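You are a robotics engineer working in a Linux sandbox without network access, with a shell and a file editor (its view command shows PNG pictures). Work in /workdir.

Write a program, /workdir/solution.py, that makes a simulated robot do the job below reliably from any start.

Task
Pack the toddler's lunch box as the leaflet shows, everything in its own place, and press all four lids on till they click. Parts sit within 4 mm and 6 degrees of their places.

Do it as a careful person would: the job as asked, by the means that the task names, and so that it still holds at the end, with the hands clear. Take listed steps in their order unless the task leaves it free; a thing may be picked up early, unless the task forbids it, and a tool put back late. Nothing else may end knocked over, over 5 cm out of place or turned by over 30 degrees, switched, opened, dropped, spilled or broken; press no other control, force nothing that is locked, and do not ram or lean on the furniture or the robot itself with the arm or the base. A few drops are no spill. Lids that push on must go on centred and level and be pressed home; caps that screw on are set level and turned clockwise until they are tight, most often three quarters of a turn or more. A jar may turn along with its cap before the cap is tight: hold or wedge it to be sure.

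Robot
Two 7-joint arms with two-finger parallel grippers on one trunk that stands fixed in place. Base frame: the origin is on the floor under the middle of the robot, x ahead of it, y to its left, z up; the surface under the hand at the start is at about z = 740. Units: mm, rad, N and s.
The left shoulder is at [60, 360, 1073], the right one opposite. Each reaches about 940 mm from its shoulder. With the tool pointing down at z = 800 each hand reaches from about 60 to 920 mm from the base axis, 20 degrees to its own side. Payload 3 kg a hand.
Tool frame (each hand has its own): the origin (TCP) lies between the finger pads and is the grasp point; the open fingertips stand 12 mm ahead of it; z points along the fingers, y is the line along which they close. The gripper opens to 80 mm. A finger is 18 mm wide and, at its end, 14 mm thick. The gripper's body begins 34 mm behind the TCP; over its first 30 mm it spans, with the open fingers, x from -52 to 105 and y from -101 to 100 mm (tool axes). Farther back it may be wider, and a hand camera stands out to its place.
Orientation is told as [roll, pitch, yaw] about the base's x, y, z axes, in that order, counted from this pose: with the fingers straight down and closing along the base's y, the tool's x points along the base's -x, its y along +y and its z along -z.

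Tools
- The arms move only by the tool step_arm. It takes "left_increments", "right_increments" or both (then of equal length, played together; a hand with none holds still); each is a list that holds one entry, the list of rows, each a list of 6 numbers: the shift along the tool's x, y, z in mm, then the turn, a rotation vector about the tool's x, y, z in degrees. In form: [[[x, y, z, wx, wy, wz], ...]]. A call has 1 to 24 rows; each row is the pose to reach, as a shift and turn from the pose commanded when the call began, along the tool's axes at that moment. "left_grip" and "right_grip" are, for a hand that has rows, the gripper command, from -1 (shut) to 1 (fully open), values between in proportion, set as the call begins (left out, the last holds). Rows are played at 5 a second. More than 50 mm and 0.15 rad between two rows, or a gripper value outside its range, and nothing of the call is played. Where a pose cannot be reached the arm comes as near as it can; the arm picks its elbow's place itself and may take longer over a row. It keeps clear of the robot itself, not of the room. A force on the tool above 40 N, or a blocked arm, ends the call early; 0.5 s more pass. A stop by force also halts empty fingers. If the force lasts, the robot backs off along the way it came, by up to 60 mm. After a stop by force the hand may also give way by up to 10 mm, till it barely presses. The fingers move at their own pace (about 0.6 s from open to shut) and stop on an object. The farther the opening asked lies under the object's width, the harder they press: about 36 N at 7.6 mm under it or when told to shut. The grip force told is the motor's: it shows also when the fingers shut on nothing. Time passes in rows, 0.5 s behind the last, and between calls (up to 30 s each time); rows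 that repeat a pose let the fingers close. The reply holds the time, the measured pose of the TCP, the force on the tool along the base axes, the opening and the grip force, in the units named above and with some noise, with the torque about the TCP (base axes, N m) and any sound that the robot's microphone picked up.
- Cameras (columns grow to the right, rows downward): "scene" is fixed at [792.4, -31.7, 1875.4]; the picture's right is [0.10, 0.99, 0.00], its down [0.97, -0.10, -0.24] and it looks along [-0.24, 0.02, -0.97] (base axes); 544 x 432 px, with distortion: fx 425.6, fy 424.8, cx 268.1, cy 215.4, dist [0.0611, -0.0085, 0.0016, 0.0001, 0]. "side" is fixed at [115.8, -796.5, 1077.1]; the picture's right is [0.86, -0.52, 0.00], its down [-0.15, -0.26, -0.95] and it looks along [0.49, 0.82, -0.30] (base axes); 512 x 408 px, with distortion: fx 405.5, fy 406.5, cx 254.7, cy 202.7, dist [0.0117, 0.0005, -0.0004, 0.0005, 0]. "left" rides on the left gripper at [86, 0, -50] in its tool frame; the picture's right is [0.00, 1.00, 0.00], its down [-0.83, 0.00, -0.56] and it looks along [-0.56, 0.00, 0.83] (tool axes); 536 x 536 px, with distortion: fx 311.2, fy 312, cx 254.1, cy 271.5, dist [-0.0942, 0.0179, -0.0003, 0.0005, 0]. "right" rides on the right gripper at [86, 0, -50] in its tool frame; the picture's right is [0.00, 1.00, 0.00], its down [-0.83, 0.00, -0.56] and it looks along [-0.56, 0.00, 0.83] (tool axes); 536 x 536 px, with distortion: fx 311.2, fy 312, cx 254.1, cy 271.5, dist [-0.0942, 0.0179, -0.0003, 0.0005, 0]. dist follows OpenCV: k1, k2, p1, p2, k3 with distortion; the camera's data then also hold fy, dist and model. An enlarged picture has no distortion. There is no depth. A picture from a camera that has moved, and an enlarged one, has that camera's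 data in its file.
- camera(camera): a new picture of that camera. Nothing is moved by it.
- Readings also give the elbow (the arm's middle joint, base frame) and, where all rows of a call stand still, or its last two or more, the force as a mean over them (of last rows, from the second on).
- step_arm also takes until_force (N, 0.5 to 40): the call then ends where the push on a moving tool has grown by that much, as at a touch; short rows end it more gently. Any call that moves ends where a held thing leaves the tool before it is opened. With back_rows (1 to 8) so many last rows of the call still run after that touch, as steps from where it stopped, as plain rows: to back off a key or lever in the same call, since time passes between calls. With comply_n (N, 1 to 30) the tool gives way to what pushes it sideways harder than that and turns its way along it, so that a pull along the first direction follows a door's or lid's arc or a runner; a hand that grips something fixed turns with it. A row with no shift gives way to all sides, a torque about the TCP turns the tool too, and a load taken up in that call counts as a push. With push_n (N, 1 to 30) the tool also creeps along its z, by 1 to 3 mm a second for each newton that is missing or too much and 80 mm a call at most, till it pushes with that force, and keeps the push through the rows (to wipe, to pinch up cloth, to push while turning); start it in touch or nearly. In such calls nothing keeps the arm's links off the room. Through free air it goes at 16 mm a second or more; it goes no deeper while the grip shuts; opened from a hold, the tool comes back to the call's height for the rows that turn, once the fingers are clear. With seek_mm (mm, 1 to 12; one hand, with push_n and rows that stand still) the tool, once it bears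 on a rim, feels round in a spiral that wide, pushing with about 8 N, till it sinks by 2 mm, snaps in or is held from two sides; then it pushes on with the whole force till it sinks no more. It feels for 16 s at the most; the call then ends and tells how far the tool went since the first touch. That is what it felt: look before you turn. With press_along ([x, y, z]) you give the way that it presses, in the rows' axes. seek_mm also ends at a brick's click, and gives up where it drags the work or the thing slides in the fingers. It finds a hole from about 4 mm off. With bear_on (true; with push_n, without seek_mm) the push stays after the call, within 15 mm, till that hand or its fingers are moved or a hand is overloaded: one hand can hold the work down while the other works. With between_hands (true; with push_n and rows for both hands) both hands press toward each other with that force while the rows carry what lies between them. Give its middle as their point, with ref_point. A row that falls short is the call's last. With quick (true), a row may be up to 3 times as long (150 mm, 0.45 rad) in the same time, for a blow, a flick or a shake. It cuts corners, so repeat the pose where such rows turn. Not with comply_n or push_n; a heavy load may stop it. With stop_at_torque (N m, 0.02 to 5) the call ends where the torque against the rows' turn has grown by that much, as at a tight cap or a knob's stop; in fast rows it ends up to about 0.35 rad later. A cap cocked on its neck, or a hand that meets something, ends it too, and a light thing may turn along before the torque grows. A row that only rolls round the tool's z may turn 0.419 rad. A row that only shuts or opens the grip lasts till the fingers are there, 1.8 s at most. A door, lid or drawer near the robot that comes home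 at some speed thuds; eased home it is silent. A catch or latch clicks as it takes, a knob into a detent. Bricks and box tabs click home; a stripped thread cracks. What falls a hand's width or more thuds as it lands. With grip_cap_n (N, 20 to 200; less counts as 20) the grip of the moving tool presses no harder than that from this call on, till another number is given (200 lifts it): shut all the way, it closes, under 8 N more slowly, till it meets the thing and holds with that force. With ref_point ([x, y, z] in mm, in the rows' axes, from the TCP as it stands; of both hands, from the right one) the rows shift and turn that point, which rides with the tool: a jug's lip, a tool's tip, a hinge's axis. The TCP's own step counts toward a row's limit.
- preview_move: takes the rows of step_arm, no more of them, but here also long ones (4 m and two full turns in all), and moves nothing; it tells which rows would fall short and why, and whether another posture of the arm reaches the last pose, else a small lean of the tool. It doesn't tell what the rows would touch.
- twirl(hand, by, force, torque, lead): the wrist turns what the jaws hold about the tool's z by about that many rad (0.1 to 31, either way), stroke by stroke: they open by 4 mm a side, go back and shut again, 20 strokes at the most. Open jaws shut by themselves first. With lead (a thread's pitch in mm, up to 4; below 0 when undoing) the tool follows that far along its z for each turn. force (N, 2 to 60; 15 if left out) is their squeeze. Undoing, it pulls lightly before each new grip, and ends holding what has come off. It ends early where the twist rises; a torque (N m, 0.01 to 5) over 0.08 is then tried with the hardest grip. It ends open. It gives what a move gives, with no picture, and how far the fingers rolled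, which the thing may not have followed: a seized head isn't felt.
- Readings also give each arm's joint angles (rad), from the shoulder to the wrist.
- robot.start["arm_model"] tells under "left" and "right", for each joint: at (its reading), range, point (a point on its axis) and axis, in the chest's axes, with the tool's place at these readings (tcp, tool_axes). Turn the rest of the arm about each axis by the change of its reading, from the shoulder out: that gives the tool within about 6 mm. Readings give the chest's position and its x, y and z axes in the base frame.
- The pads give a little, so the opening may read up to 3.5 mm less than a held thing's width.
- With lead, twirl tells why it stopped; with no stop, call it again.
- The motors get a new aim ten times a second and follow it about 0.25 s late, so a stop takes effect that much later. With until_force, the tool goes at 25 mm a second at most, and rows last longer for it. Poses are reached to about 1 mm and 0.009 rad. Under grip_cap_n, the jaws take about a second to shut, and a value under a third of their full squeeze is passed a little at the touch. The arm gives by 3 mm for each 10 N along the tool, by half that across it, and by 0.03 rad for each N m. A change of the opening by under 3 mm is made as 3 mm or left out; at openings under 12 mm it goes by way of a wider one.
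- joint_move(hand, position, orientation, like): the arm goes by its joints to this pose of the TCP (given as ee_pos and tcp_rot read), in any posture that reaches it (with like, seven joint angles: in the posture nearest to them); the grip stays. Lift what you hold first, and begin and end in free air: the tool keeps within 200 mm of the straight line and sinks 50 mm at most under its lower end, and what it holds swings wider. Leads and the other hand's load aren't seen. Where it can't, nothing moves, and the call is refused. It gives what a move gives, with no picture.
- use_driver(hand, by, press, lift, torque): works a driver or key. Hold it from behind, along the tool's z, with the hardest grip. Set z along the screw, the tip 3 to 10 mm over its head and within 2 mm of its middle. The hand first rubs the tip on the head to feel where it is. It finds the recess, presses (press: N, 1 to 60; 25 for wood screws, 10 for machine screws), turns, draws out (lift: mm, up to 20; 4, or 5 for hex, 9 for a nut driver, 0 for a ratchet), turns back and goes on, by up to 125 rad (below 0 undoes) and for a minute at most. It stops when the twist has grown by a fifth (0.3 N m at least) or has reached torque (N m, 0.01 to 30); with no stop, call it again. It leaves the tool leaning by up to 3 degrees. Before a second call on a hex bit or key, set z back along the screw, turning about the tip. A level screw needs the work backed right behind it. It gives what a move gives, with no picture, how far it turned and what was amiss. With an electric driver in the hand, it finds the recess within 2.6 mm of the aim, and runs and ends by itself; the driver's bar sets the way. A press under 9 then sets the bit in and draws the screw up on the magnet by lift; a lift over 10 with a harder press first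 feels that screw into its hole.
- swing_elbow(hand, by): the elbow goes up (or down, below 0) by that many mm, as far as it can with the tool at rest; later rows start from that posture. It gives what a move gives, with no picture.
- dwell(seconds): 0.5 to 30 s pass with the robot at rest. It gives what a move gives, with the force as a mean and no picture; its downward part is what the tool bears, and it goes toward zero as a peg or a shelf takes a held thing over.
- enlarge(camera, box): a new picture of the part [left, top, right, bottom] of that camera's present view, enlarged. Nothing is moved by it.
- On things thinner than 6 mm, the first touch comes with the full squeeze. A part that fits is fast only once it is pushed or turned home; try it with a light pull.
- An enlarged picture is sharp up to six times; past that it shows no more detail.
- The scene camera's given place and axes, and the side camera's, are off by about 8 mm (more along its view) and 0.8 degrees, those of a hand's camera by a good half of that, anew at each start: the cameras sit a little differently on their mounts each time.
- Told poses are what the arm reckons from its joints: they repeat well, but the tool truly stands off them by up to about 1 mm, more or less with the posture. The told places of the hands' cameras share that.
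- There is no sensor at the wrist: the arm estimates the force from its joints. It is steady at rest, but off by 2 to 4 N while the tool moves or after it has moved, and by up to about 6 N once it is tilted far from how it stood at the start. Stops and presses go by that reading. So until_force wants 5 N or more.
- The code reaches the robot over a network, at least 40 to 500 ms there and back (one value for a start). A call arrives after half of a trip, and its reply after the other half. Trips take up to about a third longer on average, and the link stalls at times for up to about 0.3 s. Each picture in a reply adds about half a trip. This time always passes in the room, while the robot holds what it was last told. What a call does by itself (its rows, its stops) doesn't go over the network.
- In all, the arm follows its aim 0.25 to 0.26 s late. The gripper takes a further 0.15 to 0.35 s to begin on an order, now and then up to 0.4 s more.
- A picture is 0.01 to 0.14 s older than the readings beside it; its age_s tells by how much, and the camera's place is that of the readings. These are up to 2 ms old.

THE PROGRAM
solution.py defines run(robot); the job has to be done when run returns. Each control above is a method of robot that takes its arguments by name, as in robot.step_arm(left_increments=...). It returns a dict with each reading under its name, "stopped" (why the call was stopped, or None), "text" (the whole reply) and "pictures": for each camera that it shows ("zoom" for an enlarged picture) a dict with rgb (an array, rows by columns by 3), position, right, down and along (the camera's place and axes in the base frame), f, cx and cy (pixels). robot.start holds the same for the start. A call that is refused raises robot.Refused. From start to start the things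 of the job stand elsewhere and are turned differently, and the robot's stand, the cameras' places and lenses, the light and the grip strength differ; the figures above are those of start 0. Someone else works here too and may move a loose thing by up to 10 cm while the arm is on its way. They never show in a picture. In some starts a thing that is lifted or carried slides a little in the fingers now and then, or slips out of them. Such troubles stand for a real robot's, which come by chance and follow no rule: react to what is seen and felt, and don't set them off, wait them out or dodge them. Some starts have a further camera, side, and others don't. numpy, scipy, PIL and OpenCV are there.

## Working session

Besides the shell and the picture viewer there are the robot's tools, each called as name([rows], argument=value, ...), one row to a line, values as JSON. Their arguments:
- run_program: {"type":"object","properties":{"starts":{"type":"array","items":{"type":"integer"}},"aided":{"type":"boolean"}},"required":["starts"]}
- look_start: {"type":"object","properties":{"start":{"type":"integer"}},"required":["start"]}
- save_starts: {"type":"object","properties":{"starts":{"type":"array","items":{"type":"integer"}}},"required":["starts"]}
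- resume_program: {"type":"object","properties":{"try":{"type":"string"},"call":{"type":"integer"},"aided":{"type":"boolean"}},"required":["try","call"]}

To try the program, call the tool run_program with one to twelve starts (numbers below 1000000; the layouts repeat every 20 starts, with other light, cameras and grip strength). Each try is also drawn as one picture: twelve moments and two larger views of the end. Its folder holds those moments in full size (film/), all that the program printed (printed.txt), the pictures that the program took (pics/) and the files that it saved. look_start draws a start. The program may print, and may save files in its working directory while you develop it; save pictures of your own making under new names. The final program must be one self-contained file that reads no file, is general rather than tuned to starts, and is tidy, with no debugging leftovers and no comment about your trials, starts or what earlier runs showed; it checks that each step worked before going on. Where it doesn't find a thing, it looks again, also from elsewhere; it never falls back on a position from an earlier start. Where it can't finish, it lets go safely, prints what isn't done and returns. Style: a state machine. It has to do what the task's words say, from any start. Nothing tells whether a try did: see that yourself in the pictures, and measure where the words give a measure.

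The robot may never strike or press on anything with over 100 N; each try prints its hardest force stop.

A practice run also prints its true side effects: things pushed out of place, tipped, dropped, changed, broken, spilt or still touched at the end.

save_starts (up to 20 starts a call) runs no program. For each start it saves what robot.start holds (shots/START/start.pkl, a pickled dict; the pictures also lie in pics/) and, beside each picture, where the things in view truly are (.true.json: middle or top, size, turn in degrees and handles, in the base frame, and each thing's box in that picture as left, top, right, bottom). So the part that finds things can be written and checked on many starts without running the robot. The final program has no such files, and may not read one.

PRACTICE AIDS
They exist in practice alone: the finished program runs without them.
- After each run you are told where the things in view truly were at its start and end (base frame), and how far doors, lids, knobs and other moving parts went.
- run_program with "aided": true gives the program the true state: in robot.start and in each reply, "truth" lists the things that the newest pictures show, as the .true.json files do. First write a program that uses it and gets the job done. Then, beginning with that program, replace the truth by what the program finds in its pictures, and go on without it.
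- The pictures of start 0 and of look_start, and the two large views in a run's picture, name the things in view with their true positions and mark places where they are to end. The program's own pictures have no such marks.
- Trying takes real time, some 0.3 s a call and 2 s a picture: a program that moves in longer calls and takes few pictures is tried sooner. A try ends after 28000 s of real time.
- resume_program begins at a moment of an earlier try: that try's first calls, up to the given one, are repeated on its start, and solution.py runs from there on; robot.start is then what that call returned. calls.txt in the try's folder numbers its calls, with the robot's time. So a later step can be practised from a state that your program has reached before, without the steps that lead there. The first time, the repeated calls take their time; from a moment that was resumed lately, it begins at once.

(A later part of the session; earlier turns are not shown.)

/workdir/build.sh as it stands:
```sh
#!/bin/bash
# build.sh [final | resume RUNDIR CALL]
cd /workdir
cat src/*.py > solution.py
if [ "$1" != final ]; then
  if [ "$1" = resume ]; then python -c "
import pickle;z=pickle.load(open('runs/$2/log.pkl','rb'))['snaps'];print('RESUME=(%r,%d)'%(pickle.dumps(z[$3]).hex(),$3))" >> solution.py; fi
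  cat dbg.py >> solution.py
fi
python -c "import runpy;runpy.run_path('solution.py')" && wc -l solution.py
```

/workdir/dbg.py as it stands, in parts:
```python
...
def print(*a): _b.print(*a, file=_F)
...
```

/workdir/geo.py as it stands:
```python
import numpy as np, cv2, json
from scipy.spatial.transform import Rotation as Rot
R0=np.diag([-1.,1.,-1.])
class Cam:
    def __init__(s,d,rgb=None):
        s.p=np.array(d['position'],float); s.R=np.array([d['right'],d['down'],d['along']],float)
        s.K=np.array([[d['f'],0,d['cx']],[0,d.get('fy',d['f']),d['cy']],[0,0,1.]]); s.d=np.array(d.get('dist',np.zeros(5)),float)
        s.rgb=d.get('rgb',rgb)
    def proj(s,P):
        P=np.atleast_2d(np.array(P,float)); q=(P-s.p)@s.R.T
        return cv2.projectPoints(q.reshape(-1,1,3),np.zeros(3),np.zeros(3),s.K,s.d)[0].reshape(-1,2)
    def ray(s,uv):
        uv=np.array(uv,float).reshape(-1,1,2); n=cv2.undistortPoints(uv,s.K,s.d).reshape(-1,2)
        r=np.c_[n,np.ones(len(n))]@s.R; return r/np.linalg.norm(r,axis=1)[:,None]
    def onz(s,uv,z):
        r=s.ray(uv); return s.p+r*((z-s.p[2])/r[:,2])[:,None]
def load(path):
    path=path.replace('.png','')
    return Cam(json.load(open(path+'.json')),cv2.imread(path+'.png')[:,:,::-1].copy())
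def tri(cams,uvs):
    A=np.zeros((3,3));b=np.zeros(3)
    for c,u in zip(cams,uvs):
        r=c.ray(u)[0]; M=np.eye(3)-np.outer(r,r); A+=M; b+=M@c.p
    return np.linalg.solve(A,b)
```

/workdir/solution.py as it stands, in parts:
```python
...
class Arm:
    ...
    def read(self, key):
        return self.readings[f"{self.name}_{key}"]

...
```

```bash
cd /workdir; python ev2.py 065; python rep.py 065 | cut -c1-220 | head -80; for d in runs/065_*; do echo $d $(tail -1 $d/printed.txt | cut -c1-100); done
```

```text
065_start314 15 parts; worst ['rice cake 1.6', 'purple snack pot 1.6', 'orange snack pot 1.6'] angle 1
065_start315 15 parts; worst ['orange snack pot 1.6', 'sandwich square 1.4', 'rice cake 1.4'] angle 1
065_start316 15 parts; worst ['orange snack pot 3.2', 'sandwich square 2.2', 'sandwich square 1.7'] angle 1
065_start317 15 parts; worst ['chunky fork 2.3', 'snack pot lid 2.2', 'purple snack pot 2.1'] angle 0
065_start318 15 parts; worst ['sandwich square 1.9', 'rice cake 1.7', 'short divider 1.5'] angle 0
065_start319 15 parts; worst ['snack pot lid 1.7', 'sandwich square 1.6', 'purple snack pot 1.6'] angle 0
065_start320 15 parts; worst ['rice cake 2.5', 'rice cake 1.6', 'orange snack pot 1.6'] angle 0
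065_start321 15 parts; worst ['purple snack pot 1.6', 'orange snack pot 1.6', 'chunky spoon 1.3'] angle 1
065_start322 15 parts; worst ['chunky spoon 1.6', 'long divider 1.6', 'snack pot lid 1.6'] angle 1
065_start323 15 parts; worst ['green snack pot 2.8', 'chunky fork 2.5', 'orange snack pot 2.3'] angle 2
065_start324 15 parts; worst ['chunky fork 2.4', 'sandwich square 1.0', 'ice pack 1.0'] angle 1
065_start325 15 parts; worst ['ice pack 1.0', 'short divider 1.0', 'snack pot lid 0.9'] angle 1
== 065_start314 ['END #423 t840 cpu49']
  short divider: off[-3.  -0.1  0. ] TRUE-err[0. 0. 0.] y0.0 t0/0
  fork: it is not under the hand
  box lid: off[2.7 2.2 0. ]
== 065_start315 ['END #417 t765 cpu48']
== 065_start316 ['END #454 t856 cpu53']
  pot lid: the right hand was stopped on its way: stopped in row 7 (right hand): the held thing left the tool; the commanded pose is
  SEEK [(array([ 601.5, -412.7,  745.6]), 's0.87', False, ''), (array([ 483.1, -105.1,  745.1]), 's0.86', False, 'err[0.1 0.9 0.1] y0.0 t0/0'), (array([ 571.8, -229.9,  7
  pot lid: off[2.8 1.9 0. ] TRUE-
  NUDGE check
  fork: off[2.9 1.5 0. ] TRUE-err[-3.5 -1.4 -0.2] y0.0 t0/0
== 065_start317 ['END #458 t964 cpu53']
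  purple pot: it did not come up with the hand
  SEEK [(array([ 549.5, -356.2,  759.1]), 's0.95', np.False_, 'err[-0.5 -0.2  0.1] y0.0 t0/0')] find
  NUDGE check
  spoon: off[-3.8 -0.1  0. ] TRUE-err[ 4.5 -1.2 -0.2] y0.0 t0/0
== 065_start318 ['END #515 t1062 cpu66']
  pot lid: off[2.5 2.1 0. ] TRUE-
  NUDGE check
  sandwich: it did not come up with the hand
  SEEK [(array([567.7, 494.4, 751.2]), 's0.80', False, 'err[-0.3 -0.6  0.2] y0.0 t0/0'), (array([798.8, 499.9, 750.8]), 's0.89', np.False_, 'err[-0.2 -1.1 -0.2] y-0.1 t0/
  spoon: it did not come up with the hand
  SEEK [(array([547.7, 106.8, 750.4]), 's0.85', True, 'err[ 0.7 -1.2  0.4] y1.2 t91/90')] find
  spoon: via [645.7 325.3 762.1]
  spoon: it did not come up with the hand
  SEEK [(array([547.4, 114. , 748. ]), 's0.77', np.False_, 'err[ 0.4 -1.  -0. ] y0.3 t1/0')] find
  spoon: off[-0.1 -2.8  0. ] TRUE-err[-0.7  1.1 -0.2] y0.0 t0/0
  NUDGE check
  box lid: off[1.5 2.4 0. ]
== 065_start319 ['END #429 t873 cpu50']
== 065_start320 ['END #458 t834 cpu57']
  NUDGE check
  rice cake: off[-2.6 -3.9  0. ] TRUE-err[2.5 3.5 0. ] y0.0 t0/0
  rice cake: off[-1.5 -2.2  0. ] TRUE-err[1.5 2.5 0. ] y0.0 t0/0
  fork: it did not come up with the hand
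  SEEK [(array([511.9,  56. , 747.9]), 's0.88', np.False_, 'err[-0.1 -1.  -0.1] y0.3 t0/0')] find
  box lid: off[1.1 2.7 0. ]
== 065_start321 ['END #433 t837 cpu48']
  NUDGE check
  spoon: via [640.  200.  749.8]
  box lid: off[3.1 1.2 0. ]
== 065_start322 ['END #441 t982 cpu49']
  orange pot: off[-4.   0.8  0. ] TRUE-err[ 3.1 -0.6  0. ] y0.0 t0/0
  NUDGE check
  muffin: off[-2.1 -1.7  0. ] TRUE-err[1.3 3.  0.7] y0.0 t0/0
  spoon: off[ 3.7 -0.5  0. ] TRUE-err[-3.  -0.6 -0.2] y-1.0 t0/0
  NUDGE check
  box lid: off[3.  1.3 0. ]
== 065_start323 ['END #478 t1060 cpu55']
  purple pot: it is not under the hand
  pot lid: off[0.1 3.  0. ] TRUE-
  NUDGE check
  pot lid: the right hand was stopped on its way: stopped in row 9 (right hand): the held thing left the tool; the commanded pose is
  SEEK [(array([ 817.3, -101.1,  745.4]), 's0.88', False, 'err[-0.7  0.9  0.4] y0.0 t0/0'), (array([ 562.4, -239.3,  745.2]), 's0.90', np.False_, ''), (array([ 661.4, -10
  pot lid: off[1.1 2.8 0. ] TRUE-
  NUDGE check
  muffin: via [580.  180.  750.1]
== 065_start324 ['END #437 t813 cpu53']
  spoon: off[-1.8 -2.2  0. ] TRUE-err[ 1.4  1.  -0.2] y1.0 t0/0
  NUDGE check
  ice pack: the left hand was stopped on its way: stopped in row 6 (left hand): the held thing left the tool; the commanded pose is 
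  SEEK [(array([797.1,   5.7, 762.4]), 's0.93', np.False_, 'err[ 0.1  1.7 -0.6] y-0.3 t0/0')] find
== 065_start325 ['END #434 t797 cpu51']
  purple pot: it did not come up with the hand
  SEEK [(array([ 631.1, -203.4,  758.9]), 's0.92', np.False_, 'err[ 1.1  0.6 -0.1] y0.0 t0/0')] find
  NUDGE check
runs/065_start314
runs/065_start315
runs/065_start316
runs/065_start317
runs/065_start318
runs/065_start319
runs/065_start320
runs/065_start321
runs/065_start322
runs/065_start323
runs/065_start324
runs/065_start325
```

```bash
cd /workdir; cat ev.py ev2.py dbg.py; ls runs/065_start314 runs/065_start314/film; ls shots/0 shots/0/pics; cat start0/pics/000_scene.json | head -50
```

```text
"""ev.py: reads pasted end lines (compact) from stdin, prints the worst offsets in the box frame"""
import sys,re,numpy as np
N,F,C=-51.5,15.5,(-54.5,14.5,83.5)
P={'long':[(-18,14.5,762,90,180)],'short':[(-18,-20,762,0,180),(-18,49,762,0,180)],'orange':[(F,C[0],763,0,0)],'green':[(F,C[1],763,0,0)],'purple':[(F,C[2],763,0,0)],
'sand':[(N,C[2],755,0,90),(N,C[2],777,0,90)],'rice':[(N,C[0],752,0,0),(N,C[0],768,0,0)],'muffin':[(N,C[1],764,0,0)],'ice':[(-18,-103,767,0,180)],
'spoon':[(66.5,58.75,752,-90,360)],'fork':[(66.5,-58.75,752,-90,360)],'lid':[(F,c,781.5,0,0) for c in C]}
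for line in sys.stdin:
    if not line.strip(): continue
    name,rest=line.split(':',1); it=[x.split() for x in rest.split(';')]
    b=np.array(it[0][1:],float); a=np.radians(b[3]+90); R=np.array([[np.cos(a),np.sin(a)],[-np.sin(a),np.cos(a)]]); out=[]
    for t in it[1:]:
        v=np.array(t[1:],float); p=np.r_[R@(v[:2]-b[:2]),v[2]]
        q=min(P[t[0]],key=lambda q:np.linalg.norm(p-q[:3])); d=np.linalg.norm(p-q[:3]); y=0
        if q[4]: y=abs((v[3]-b[3]-90-q[3]+q[4]/2)%q[4]-q[4]/2)
        out.append((d,y,t[0]))
    print(name,len(out),'parts; worst',['%s %.1f'%(o[2],o[0]) for o in sorted(out)[::-1][:3]],'angle %.0f'%max(o[1] for o in out))
"""ev2.py RUN...: worst true offsets in the box frame, from the last truths of aided runs"""
import sys,glob,pickle,numpy as np
N,F,C=-51.5,15.5,(-54.5,14.5,83.5)
P={'long divider':[(-18,14.5,762,90,180)],'short divider':[(-18,-20,762,0,180),(-18,49,762,0,180)],'orange snack pot':[(F,C[0],763,0,0)],'green snack pot':[(F,C[1],763,0,0)],'purple snack pot':[(F,C[2],763,0,0)],
'sandwich square':[(N,C[2],755,0,90),(N,C[2],777,0,90)],'rice cake':[(N,C[0],752,0,0),(N,C[0],768,0,0)],'mini muffin':[(N,C[1],764,0,0)],'ice pack':[(-18,-103,767,0,180)],
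'chunky spoon':[(66.5,58.75,752,-90,360)],'chunky fork':[(66.5,-58.75,752,-90,360)],'snack pot lid':[(F,c,781.5,0,0) for c in C]}
for run in sys.argv[1:]:
  for d in sorted(glob.glob('/workdir/runs/%s_start*'%run),key=lambda d:int(d.split('start')[1])):
    V=pickle.load(open(d+'/log.pkl','rb'))['views']; res={}
    for v in V:
        B=[t for t in v['truth'] if t['name']=='lunch box']
        if not B: continue
        b=np.array(B[0]['centre']); a=np.radians(B[0]['yaw']+90); R=np.array([[np.cos(a),np.sin(a)],[-np.sin(a),np.cos(a)]])
        for t in v['truth']:
            if t['name'] in P:
                c=np.array(t['centre']); p=np.r_[R@(c[:2]-b[:2]),c[2]]
                i,q=min(enumerate(P[t['name']]),key=lambda q:np.linalg.norm(p-q[1][:3])); dd=np.linalg.norm(p-q[:3])
                y=abs((t['yaw']-B[0]['yaw']-90-q[3]+q[4]/2)%q[4]-q[4]/2) if q[4] else 0
                if dd<15: res[t['name'],i]=(dd,max(y,t['tilt']),t['name'])
    o=sorted(res.values())[::-1]
    print(d.split('/')[-1],len(o),'parts; worst',['%s %.1f'%(x[2],x[0]) for x in o[:3]],'angle %.0f'%max(x[1] for x in o))


# ---- development hooks (not part of the final program)
import time as _t, pickle as _pk, traceback as _tb
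np.set_printoptions(precision=1, suppress=True, linewidth=200)
_S = dict(n=0, views=[], fits=[], truth=[], depth=0, P=None)
_NM = {'long divider':'long divider','short divider':'short divider','purple pot':'purple snack pot','green pot':'green snack pot','orange pot':'orange snack pot',
 'sandwich':'sandwich square','rice cake':'rice cake','muffin':'mini muffin','ice pack':'ice pack','spoon':'chunky spoon','fork':'chunky fork','pot lid':'snack pot lid','lunch box':'lunch box'}
import builtins as _b
_F = open('dbg.txt', 'w', buffering=1)
def print(*a): _b.print(*a, file=_F)
class _R:
    def __init__(s, r): s._r = r; s.start = r.start; s.Refused = r.Refused
    def __getattr__(s, k):
        f = getattr(s._r, k)
        def g(**a):
            _S['n'] += 1
            try: r = f(**a)
            except Exception as e: print('   !!', k, e); raise
            if 'truth' in r and k in ('camera', 'enlarge'): _S['truth'] = r['truth']
            if k == 'enlarge': _S.setdefault('zooms', {})[_S['n']] = r['pictures']['zoom']
            if k == 'joint_move': print('     #%d unwind' % _S['n'])
            if k == 'step_arm':
                h = 'left' if 'left_increments' in a else 'right'
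                ex = [l[:150] for l in r['text'].split('\n') if not l.startswith(('left_', 'right_', 'chest', 'clock', 'stop', 'truth')) and 'joints allow' not in l and l.strip()]
                if r['stopped'] or ex or 'push_n' in a:
                    print('     #%d %s %s F%s w%.1f/%.1f %s %s' % (_S['n'], h[0], np.array(r[h+'_ee_pos']), np.array(r[h+'_ft_force']), r[h+'_grip_width'], r[h+'_grip_force'], (r['stopped'] or '')[11:75], ex or ''))
            return r
        return g
def _err(kind, frame):
    c = [t for t in _S['truth'] if t['name'] == _NM.get(kind.name)]
    if not c: return ''
    m = apply(frame, kind.middle); t = min(c, key=lambda t: np.linalg.norm(m - t['centre']))
    y = wrap(yaw_of(frame) - t['yaw']*DEG, np.pi/(2 if kind in (SANDWICH, BOX) else 1))/DEG if kind.symmetry else 0
    if kind is POT_LID and np.linalg.norm(m - t['centre']) > 30: return ''
    return 'err%s y%.1f t%.0f/%d' % (m - t['centre'], y, tilt_of(frame)/DEG, t['tilt'])
_look = Bench.look; View.n = -1
def _lk(s, arm):
    v = _look(s, arm); v.n = _S['n']
    _S['views'].append(dict(n=v.n, arm=arm.name, tool=v.tool, opening=arm.opening, mount=arm.mount, balance=arm.balance, truth=_S['truth'], state=_S.get('state'), kind=_S['P'].kind.name if _S['P'].todo else None,
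        in_hand=_S['P'].in_hand, things=[(t.kind.name, t.frame.copy(), t in s.packed) for t in s.things]))
    return v
Bench.look = _lk
import sys as _sys
def _wrapfit(name):
    f0 = globals()[name]
    def f(kind, frame, views, *a, **k):
        who = _sys._getframe(1).f_code.co_name
        r = f0(kind, frame, views, *a, **k)
        if who == '<genexpr>' or who == '<listcomp>': who = _sys._getframe(2).f_code.co_name
        if who not in ('settle', 'search', 'review', 'tumbled') or who == 'review' and r.score < .25 and r.seen > 50:
            _S['fits'].append((who, kind.name, frame, r.frame, r.score, [v.n for v in views]))
            print('    %s %s v%s s%.2f n%d d%s a%.1f %s' % (who, kind.name, views[-1].n, r.score, r.seen, r.middle - apply(frame, kind.middle), angle_between(r.frame, frame)/DEG, _err(kind, r.frame)))
        return r
    globals()[name] = f
_wrapfit('fit'); _wrapfit('settle')
_sn = snugness
def snugness(t, v, s):
    r = _sn(t, v, s); print('  SIDE %s roll %.0f %.2f+%.2f=%.2f %s' % (t.kind.name, t.roll/DEG, t.score, r, t.score + r, _err(t.kind, t.frame)[-8:])); return r
def _wrapstate(name):
    f0 = getattr(Packer, name)
    def f(s):
        _S['state'] = name
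        if name in ('find', 'recover'): print('%s %s #%d t%.0f cpu%.0f' % (name.upper(), s.kind.name if s.todo else '', _S['n'], s.bench.readings.get('clock', 0), _t.process_time()), 'j3 %.1f %.1f' % tuple(a.wound for a in s.bench.arms))
        if name in ('find',): _dump(s)
        try: r = f0(s)
        except (Fault, s.robot.Refused): raise
        except Exception: print(_tb.format_exc()); raise SystemExit
        p = s.plan
        if name == 'survey': print(' mounts', [a.mount*[1,1,1,57,57,57] for a in s.bench.arms], 'missing', {k.name: n for k, n in s.bench.missing().items() if n})
        if name == 'draw_clear': print('  DRAWN CLEAR')
        if name == 'make_room' and r.__name__ == 'choose': print('  DRAWN BOX', s.box_drawn)
        if name in ('choose', 'make_room') and r.__name__ == 'approach': print('  plan %s c%.0f at%s pick t%.0f c%.0f o%.0f l%.1f g(%.0f,p%.0f) place z%.0f fall%.0f %s' % (p.arm.name, p.cost, p.thing.middle, tilt_of(p.pick.tool@DOWN)/DEG, p.pick.cost, p.pick.opening, p.pick.fall, p.grasp[0,3], tilt_of(p.grasp@DOWN)/DEG, p.place.tool[2,3], p.place.fall, '' if p.spot is None else 'VIA %s' % p.spot[:3,3]))
        if name == 'seek_dropped': print('  SEEK', [(t.middle, 's%.2f'%t.score, t.perched, _err(t.kind, t.frame)) for t in s.bench.things if t.kind is s.kind], r.__name__)
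        if name == 'hand_over': print('  HANDED', p.arm.name, p.arm.pose[:3,3], 'w%.1f/%.1f' % (p.arm.opening, p.arm.read('grip_force')))
        if name == 'nudge': print('  NUDGE', r.__name__)
        if name == 'grasp': print('    grasp #%d w%.1f/%.1f' % (_S['n'], p.arm.opening, p.arm.read('grip_force')))
        if name == 'lower': print('    lower #%d d%s w%.1f/%.1f' % (_S['n'], p.arm.pose[:3,3]-p.place.tool[:3,3], p.arm.opening, p.arm.read('grip_force')))
        if name == 'check':
            l = inverse(s.bench.box.frame) @ p.thing.frame; st = s.todo[0]
            o = '    CHECK off%s' % (l[:3,3]-st.place[:3,3])
            B = [t for t in _S['truth'] if t['name'] == 'lunch box']; c = [t for t in _S['truth'] if t['name'] == _NM.get(p.thing.kind.name)]
            if B and c:
                y = yaw_of(s.bench.box.frame); g = level(*B[0]['centre'][:2], TABLE, y + wrap(B[0]['yaw']*DEG - y, np.pi/2)) @ st.place
                o += ' TRUE-' + _err(p.thing.kind, g)
            print(o)
        return r
    f.__name__ = name
    setattr(Packer, name, f)
for _n in [n for n, v in vars(Packer).items() if callable(v) and n[0] != '_' and n != 'run' and v.__code__.co_argcount == 1 and n not in ('placed', 'touch_top', 'holding')]: _wrapstate(_n)
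def _dump(s):
    b = s.bench
    _S.setdefault('snaps', {})[_S['n']] = dict(todo=len(s.todo), box=b.box.frame.copy(), loose=[(t.kind.name, t.frame.copy()) for t in b.loose], packed=[(t.kind.name, t.frame.copy()) for t in b.packed], arms=[(a.mount, a.balance) for a in b.arms])
def run(robot):
    P = _S['P'] = Packer(_R(robot))
    try:
        if 'RESUME' in globals():
            N = {k.name: k for k in KINDS}; d, n = RESUME; z = _pk.loads(bytes.fromhex(d)); b = P.bench; _S['n'] = n
            P.todo = P.todo[-z['todo']:]; b.box = Thing(BOX, z['box']); b.loose = [Thing(N[k], f) for k, f in z['loose']]; b.packed = [Thing(N[k], f) for k, f in z['packed']]
            for a, (m, bl) in zip(b.arms, z['arms']): a.mount, a.balance = m, bl
            P.find_box = P.find; b.ground = cv2.convexHull(np.vstack([t.footprint for t in b.things]))
            if 'HOOK' in globals(): exec(HOOK, dict(globals(), P=P, b=b))
        if 'ONLY' in globals(): P.todo = P.todo[:ONLY]
        if 'PRE' in globals(): exec(PRE, dict(globals(), P=P, b=P.bench))
        P.run()
    except BaseException: print(_tb.format_exc()[-300:])
    print('END #%d t%.0f cpu%.0f' % (_S['n'], P.bench.readings.get('clock', 0), _t.process_time()))
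    _pk.dump(dict(left=len(P.todo), views=_S['views'], fits=_S['fits'], snaps=_S.get('snaps'), zooms=_S.get('zooms')), open('log.pkl', 'wb'))
runs/065_start314:
calls.txt
dbg.txt
film
film.png
log.pkl
pics
printed.txt
solution.py

runs/065_start314/film:
00_0s.png
01_29s.png
02_98s.png
03_125s.png
04_163s.png
05_212s.png
06_286s.png
07_354s.png
08_440s.png
09_546s.png
10_714s.png
11_840s.png
shots/0:
pics
start.pkl

shots/0/pics:
000_left.json
000_left.png
000_left.true.json
000_right.json
000_right.png
000_right.true.json
000_scene.json
000_scene.png
000_scene.true.json
000_side.json
000_side.png
000_side.true.json
{"position": [792.4, -31.7, 1875.4], "right": [0.1046, 0.9945, 0.0], "down": [0.9662, -0.1016, -0.2369], "along": [-0.2356, 0.0248, -0.9715], "f": 425.6, "cx": 268.1, "cy": 215.4, "fy": 424.8, "dist": [0.0611, -0.0085, 0.0016, 0.0001, 0], "model": "radial", "age_s": 0.103}
```

View /workdir/runs/065_start318/film.png

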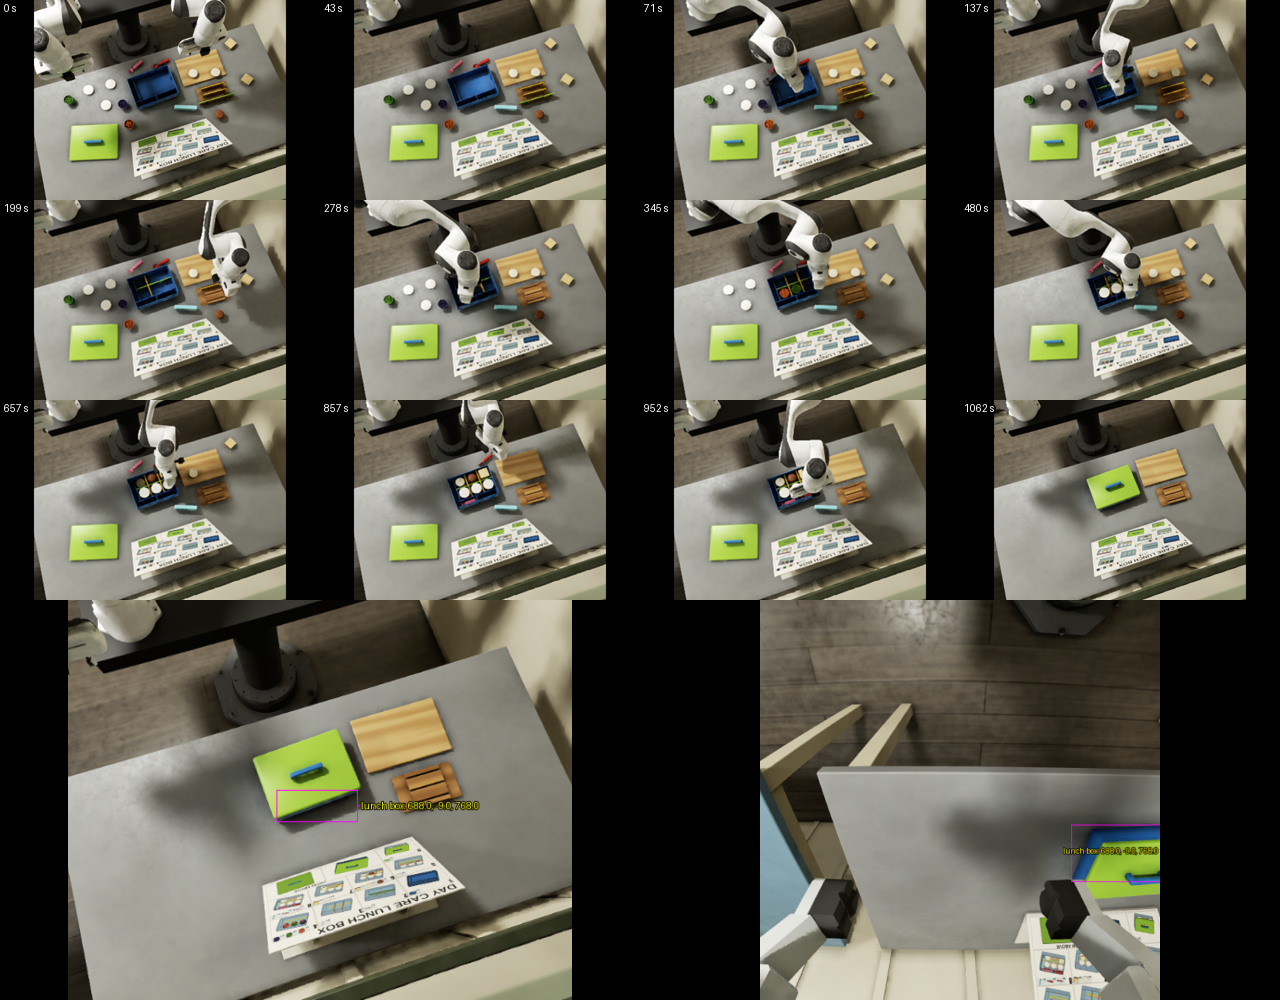

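View /workdir/leaf.png

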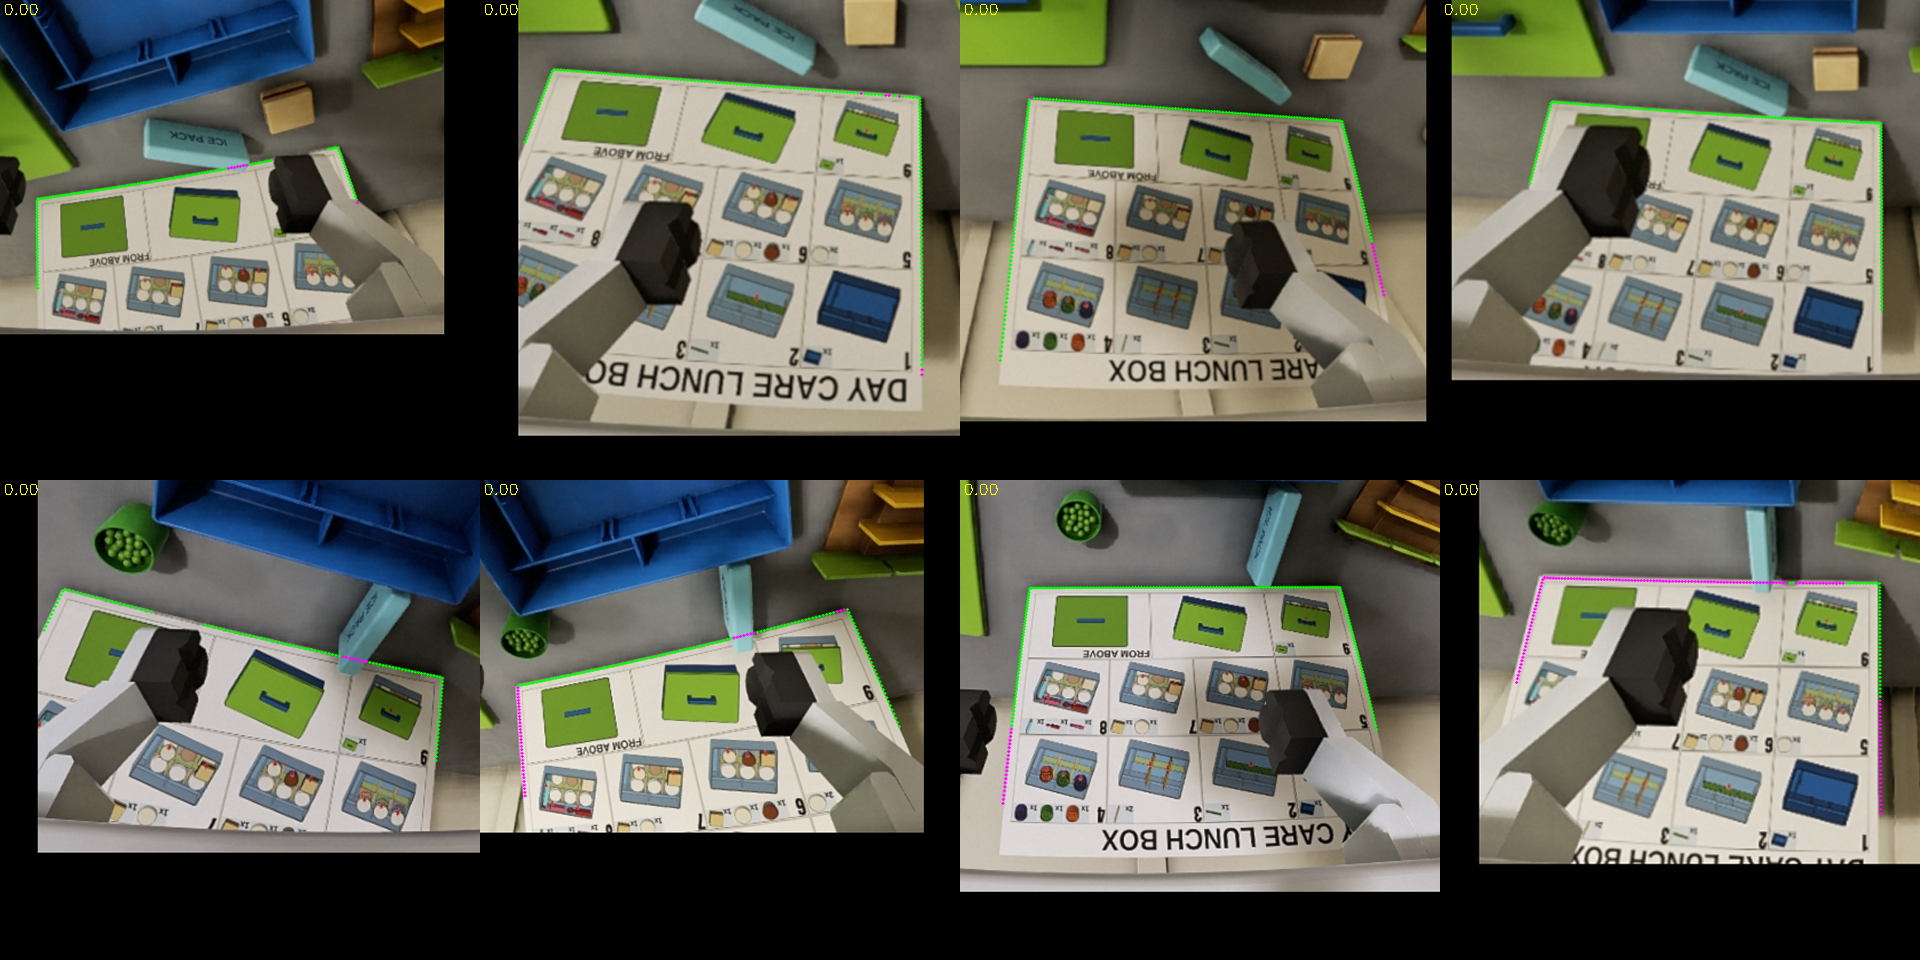

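```bash
cd /workdir; cat leaf.py; python -c "
from PIL import Image
print(Image.open('leafref.png').size)"; cat mo.py; grep -n "FIND box lid" runs/065_start325/dbg.txt; tail -22 runs/065_start325/dbg.txt | cut -c1-150
```

```text
from geo import *; from m import montage
im=cv2.imread('runs/004_start0/pics/004_zoom.png')
src=(np.array([[1263,598],[682,590],[699,168],[1269,198]],float)-[643,0])/1.2
H=cv2.getPerspectiveTransform(src.astype('f4'),np.array([[0,0],[600,0],[600,440],[0,440]],'f4'))
ref=cv2.warpPerspective(im,H,(600,440)); cv2.imwrite('leafref.png',ref)
sift=cv2.SIFT_create(); 
kr,dr=sift.detectAndCompute(ref,None)
outs=[]
for s in range(20):
    best=None
    for c in ['scene','side','left','right']:
        im=cv2.resize(cv2.imread(f'shots/{s}/pics/000_{c}.png'),None,fx=3,fy=3,interpolation=cv2.INTER_CUBIC)
        k,d=sift.detectAndCompute(im,None)
        m=[a for a,b in cv2.BFMatcher().knnMatch(dr,d,k=2) if a.distance<.85*b.distance]
        if len(m)<8: continue
        H,inl=cv2.findHomography(np.float32([k[a.trainIdx].pt for a in m]),np.float32([kr[a.queryIdx].pt for a in m]),cv2.RANSAC,4)
        if H is None: continue
        sc=inl.sum()*(2 if c=='scene' else 1)
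        if best is None or sc>best[0]: best=(sc,cv2.warpPerspective(im,H,(600,440)),c)
    o=best[1][50:320].copy(); cv2.putText(o,f'{s} {best[2]}',(5,25),0,.8,(0,0,255),2); outs.append(o)
montage(outs,'a.png',4,0.8)
(600, 440)
"""mo.py RUNDIR n n ...: montage of the views with these call numbers"""
import sys,glob,pickle
from PIL import Image,ImageDraw
d='/workdir/runs/'+sys.argv[1]; L=pickle.load(open(d+'/log.pkl','rb'))
ns=sorted([v['n'] for v in L['views']]+list(L.get('zooms') or []))
F=[f for f in sorted(glob.glob(d+'/pics/*.png')) if '/000_' not in f]
want=[int(a) for a in sys.argv[2:]]; S=400; c=min(3,len(want))
W=Image.new('RGB',(S*c,S*((len(want)+c-1)//c)))
for i,n in enumerate(want):
    im=Image.open(F[ns.index(n)]).resize((S,S)); ImageDraw.Draw(im).text((5,5),str(n),fill='red'); W.paste(im,(S*(i%c),S*(i//c)))
W.save('/workdir/a.png')
233:FIND box lid #413 t754 cpu50 j3 0.4 0.5
    load_in_hand ice pack v403 s0.80 n75 d[-0.4  0.8  3.2] a0.8 err[ 1.6  0.6 -0.1] y0.4 t1/1
    follow_box lunch box v403 s1.00 n111 d[1.  0.3 0.1] a0.1 err[ 1.5  1.2 -0.6] y0.0 t0/0
    lower #407 d[0.2 0.1 0.3] w19.7/26.3
    follow_box lunch box v411 s1.00 n156 d[-0.6 -0.4 -0. ] a0.0 err[ 0.9  0.8 -0.7] y-0.0 t0/0
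    measure ice pack v411 s0.67 n69 d[ 0.4 -0.6 -0.1] a0.7 err[ 1.3  0.2 -0.3] y-0.7 t0/0
    measure ice pack v413 s0.78 n110 d[-0.2  0.  -0.1] a0.2 err[ 1.2  0.2 -0.3] y-0.6 t0/0
    CHECK off[ 0.2 -0.6  0. ] TRUE-err[ 0.   0.  -0.2] y0.0 t0/0
FIND box lid #413 t754 cpu50 j3 0.4 0.5
  plan right c1 at[ 758.2 -398.8  746.6] pick t0 c1 o33 l0.0 g(0,p0) place z823 fall0 
    relocate box lid v415 s1.00 n210 d[-0.5  0.5 -0.2] a0.0 
    close_in box lid v417 s1.00 n93 d[-0.1 -0.2  0.5] a0.1 
    grasp #420 w13.8/33.0
    load_in_hand box lid v423 s0.85 n70 d[ 0.2  0.  -0.3] a0.3 
    load_in_hand box lid v423 s0.85 n70 d[0.2 0.  2.7] a0.4 
     #427 r [650.6   2.3 824.6] F[-1.   0.7  0.9] w13.8/32.6 row 5 (right hand): the force on the tool changed by as much as  
    lower #427 d[-0.3  0.3  1.5] w13.8/32.6
     #428 r [652.2   3.  823.4] F[-8.  -7.8 28.3] w13.8/32.7  ['heard: snap']
    measure box lid v433 s1.00 n148 d[ 1.5  2.2 -0. ] a0.1 
    CHECK off[1.5 2.2 0. ]
FIND  #433 t792 cpu51 j3 0.4 0.5
The lunch box is packed and shut.
END #434 t797 cpu51
```

View /workdir/leafref.png

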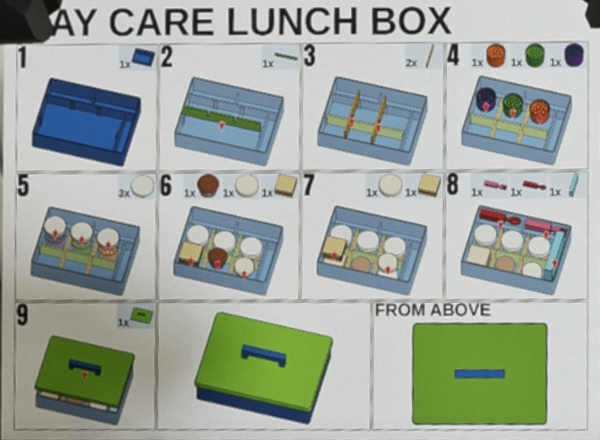

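```bash
cd /workdir; python mo.py 065_start325 411 413 433; ./build.sh final; awk 'length>130' solution.py | wc -l; python -m pyflakes solution.py 2>&1 | head; python - <<'E'
import ast,re,collections
src=open('/workdir/solution.py').read(); t=ast.parse(src)
names=[]
for n in ast.walk(t):
    if isinstance(n,(ast.FunctionDef,ast.ClassDef)): names.append(n.name)
    if isinstance(n,ast.Name) and isinstance(n.ctx,ast.Store) and n.id.isupper(): names.append(n.id)
    if isinstance(n,ast.Attribute) and isinstance(n.ctx,ast.Store): names.append(n.attr)
    if isinstance(n,(ast.Import,ast.ImportFrom)): names+= [a.asname or a.name for a in n.names]
loads=collections.Counter([n.id for n in ast.walk(t) if isinstance(n,ast.Name) and isinstance(n.ctx,ast.Load)]+[n.attr for n in ast.walk(t) if isinstance(n,ast.Attribute) and isinstance(n.ctx,ast.Load)])
print('unused',[n for n in set(names) if not loads[n]])
# unused locals/args
for f in ast.walk(t):
    if isinstance(f,ast.FunctionDef):
        st={n.id for n in ast.walk(f) if isinstance(n,ast.Name) and isinstance(n.ctx,ast.Store)}|{a.arg for a in f.args.args}
        ld={n.id for n in ast.walk(f) if isinstance(n,ast.Name) and isinstance(n.ctx,ast.Load)}
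        u=st-ld-{'_','self'}
        if u: print(f.name,u)
print(re.findall(r'.*(?:truth|open\(|debug|trial|start \d|pickle).*',src))
E
```

```text
2169 solution.py
0
python3.13: No module named pyflakes
unused ['__post_init__', '__init__']
[]
```

View /workdir/a.png

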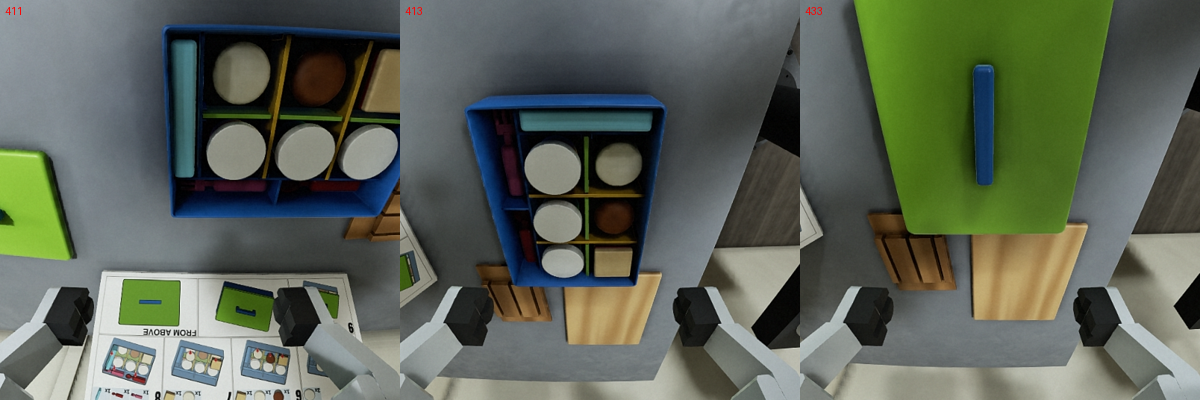

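```bash
cd /workdir; cp solution.py bak/solution_final2.py; cp -r src bak/src_0415; tail -4 solution.py; md5sum solution.py
```

```text
def run(robot):
    Packer(robot).run()
3a752179378667a7c40d24ff95dd8fe7  solution.py
```

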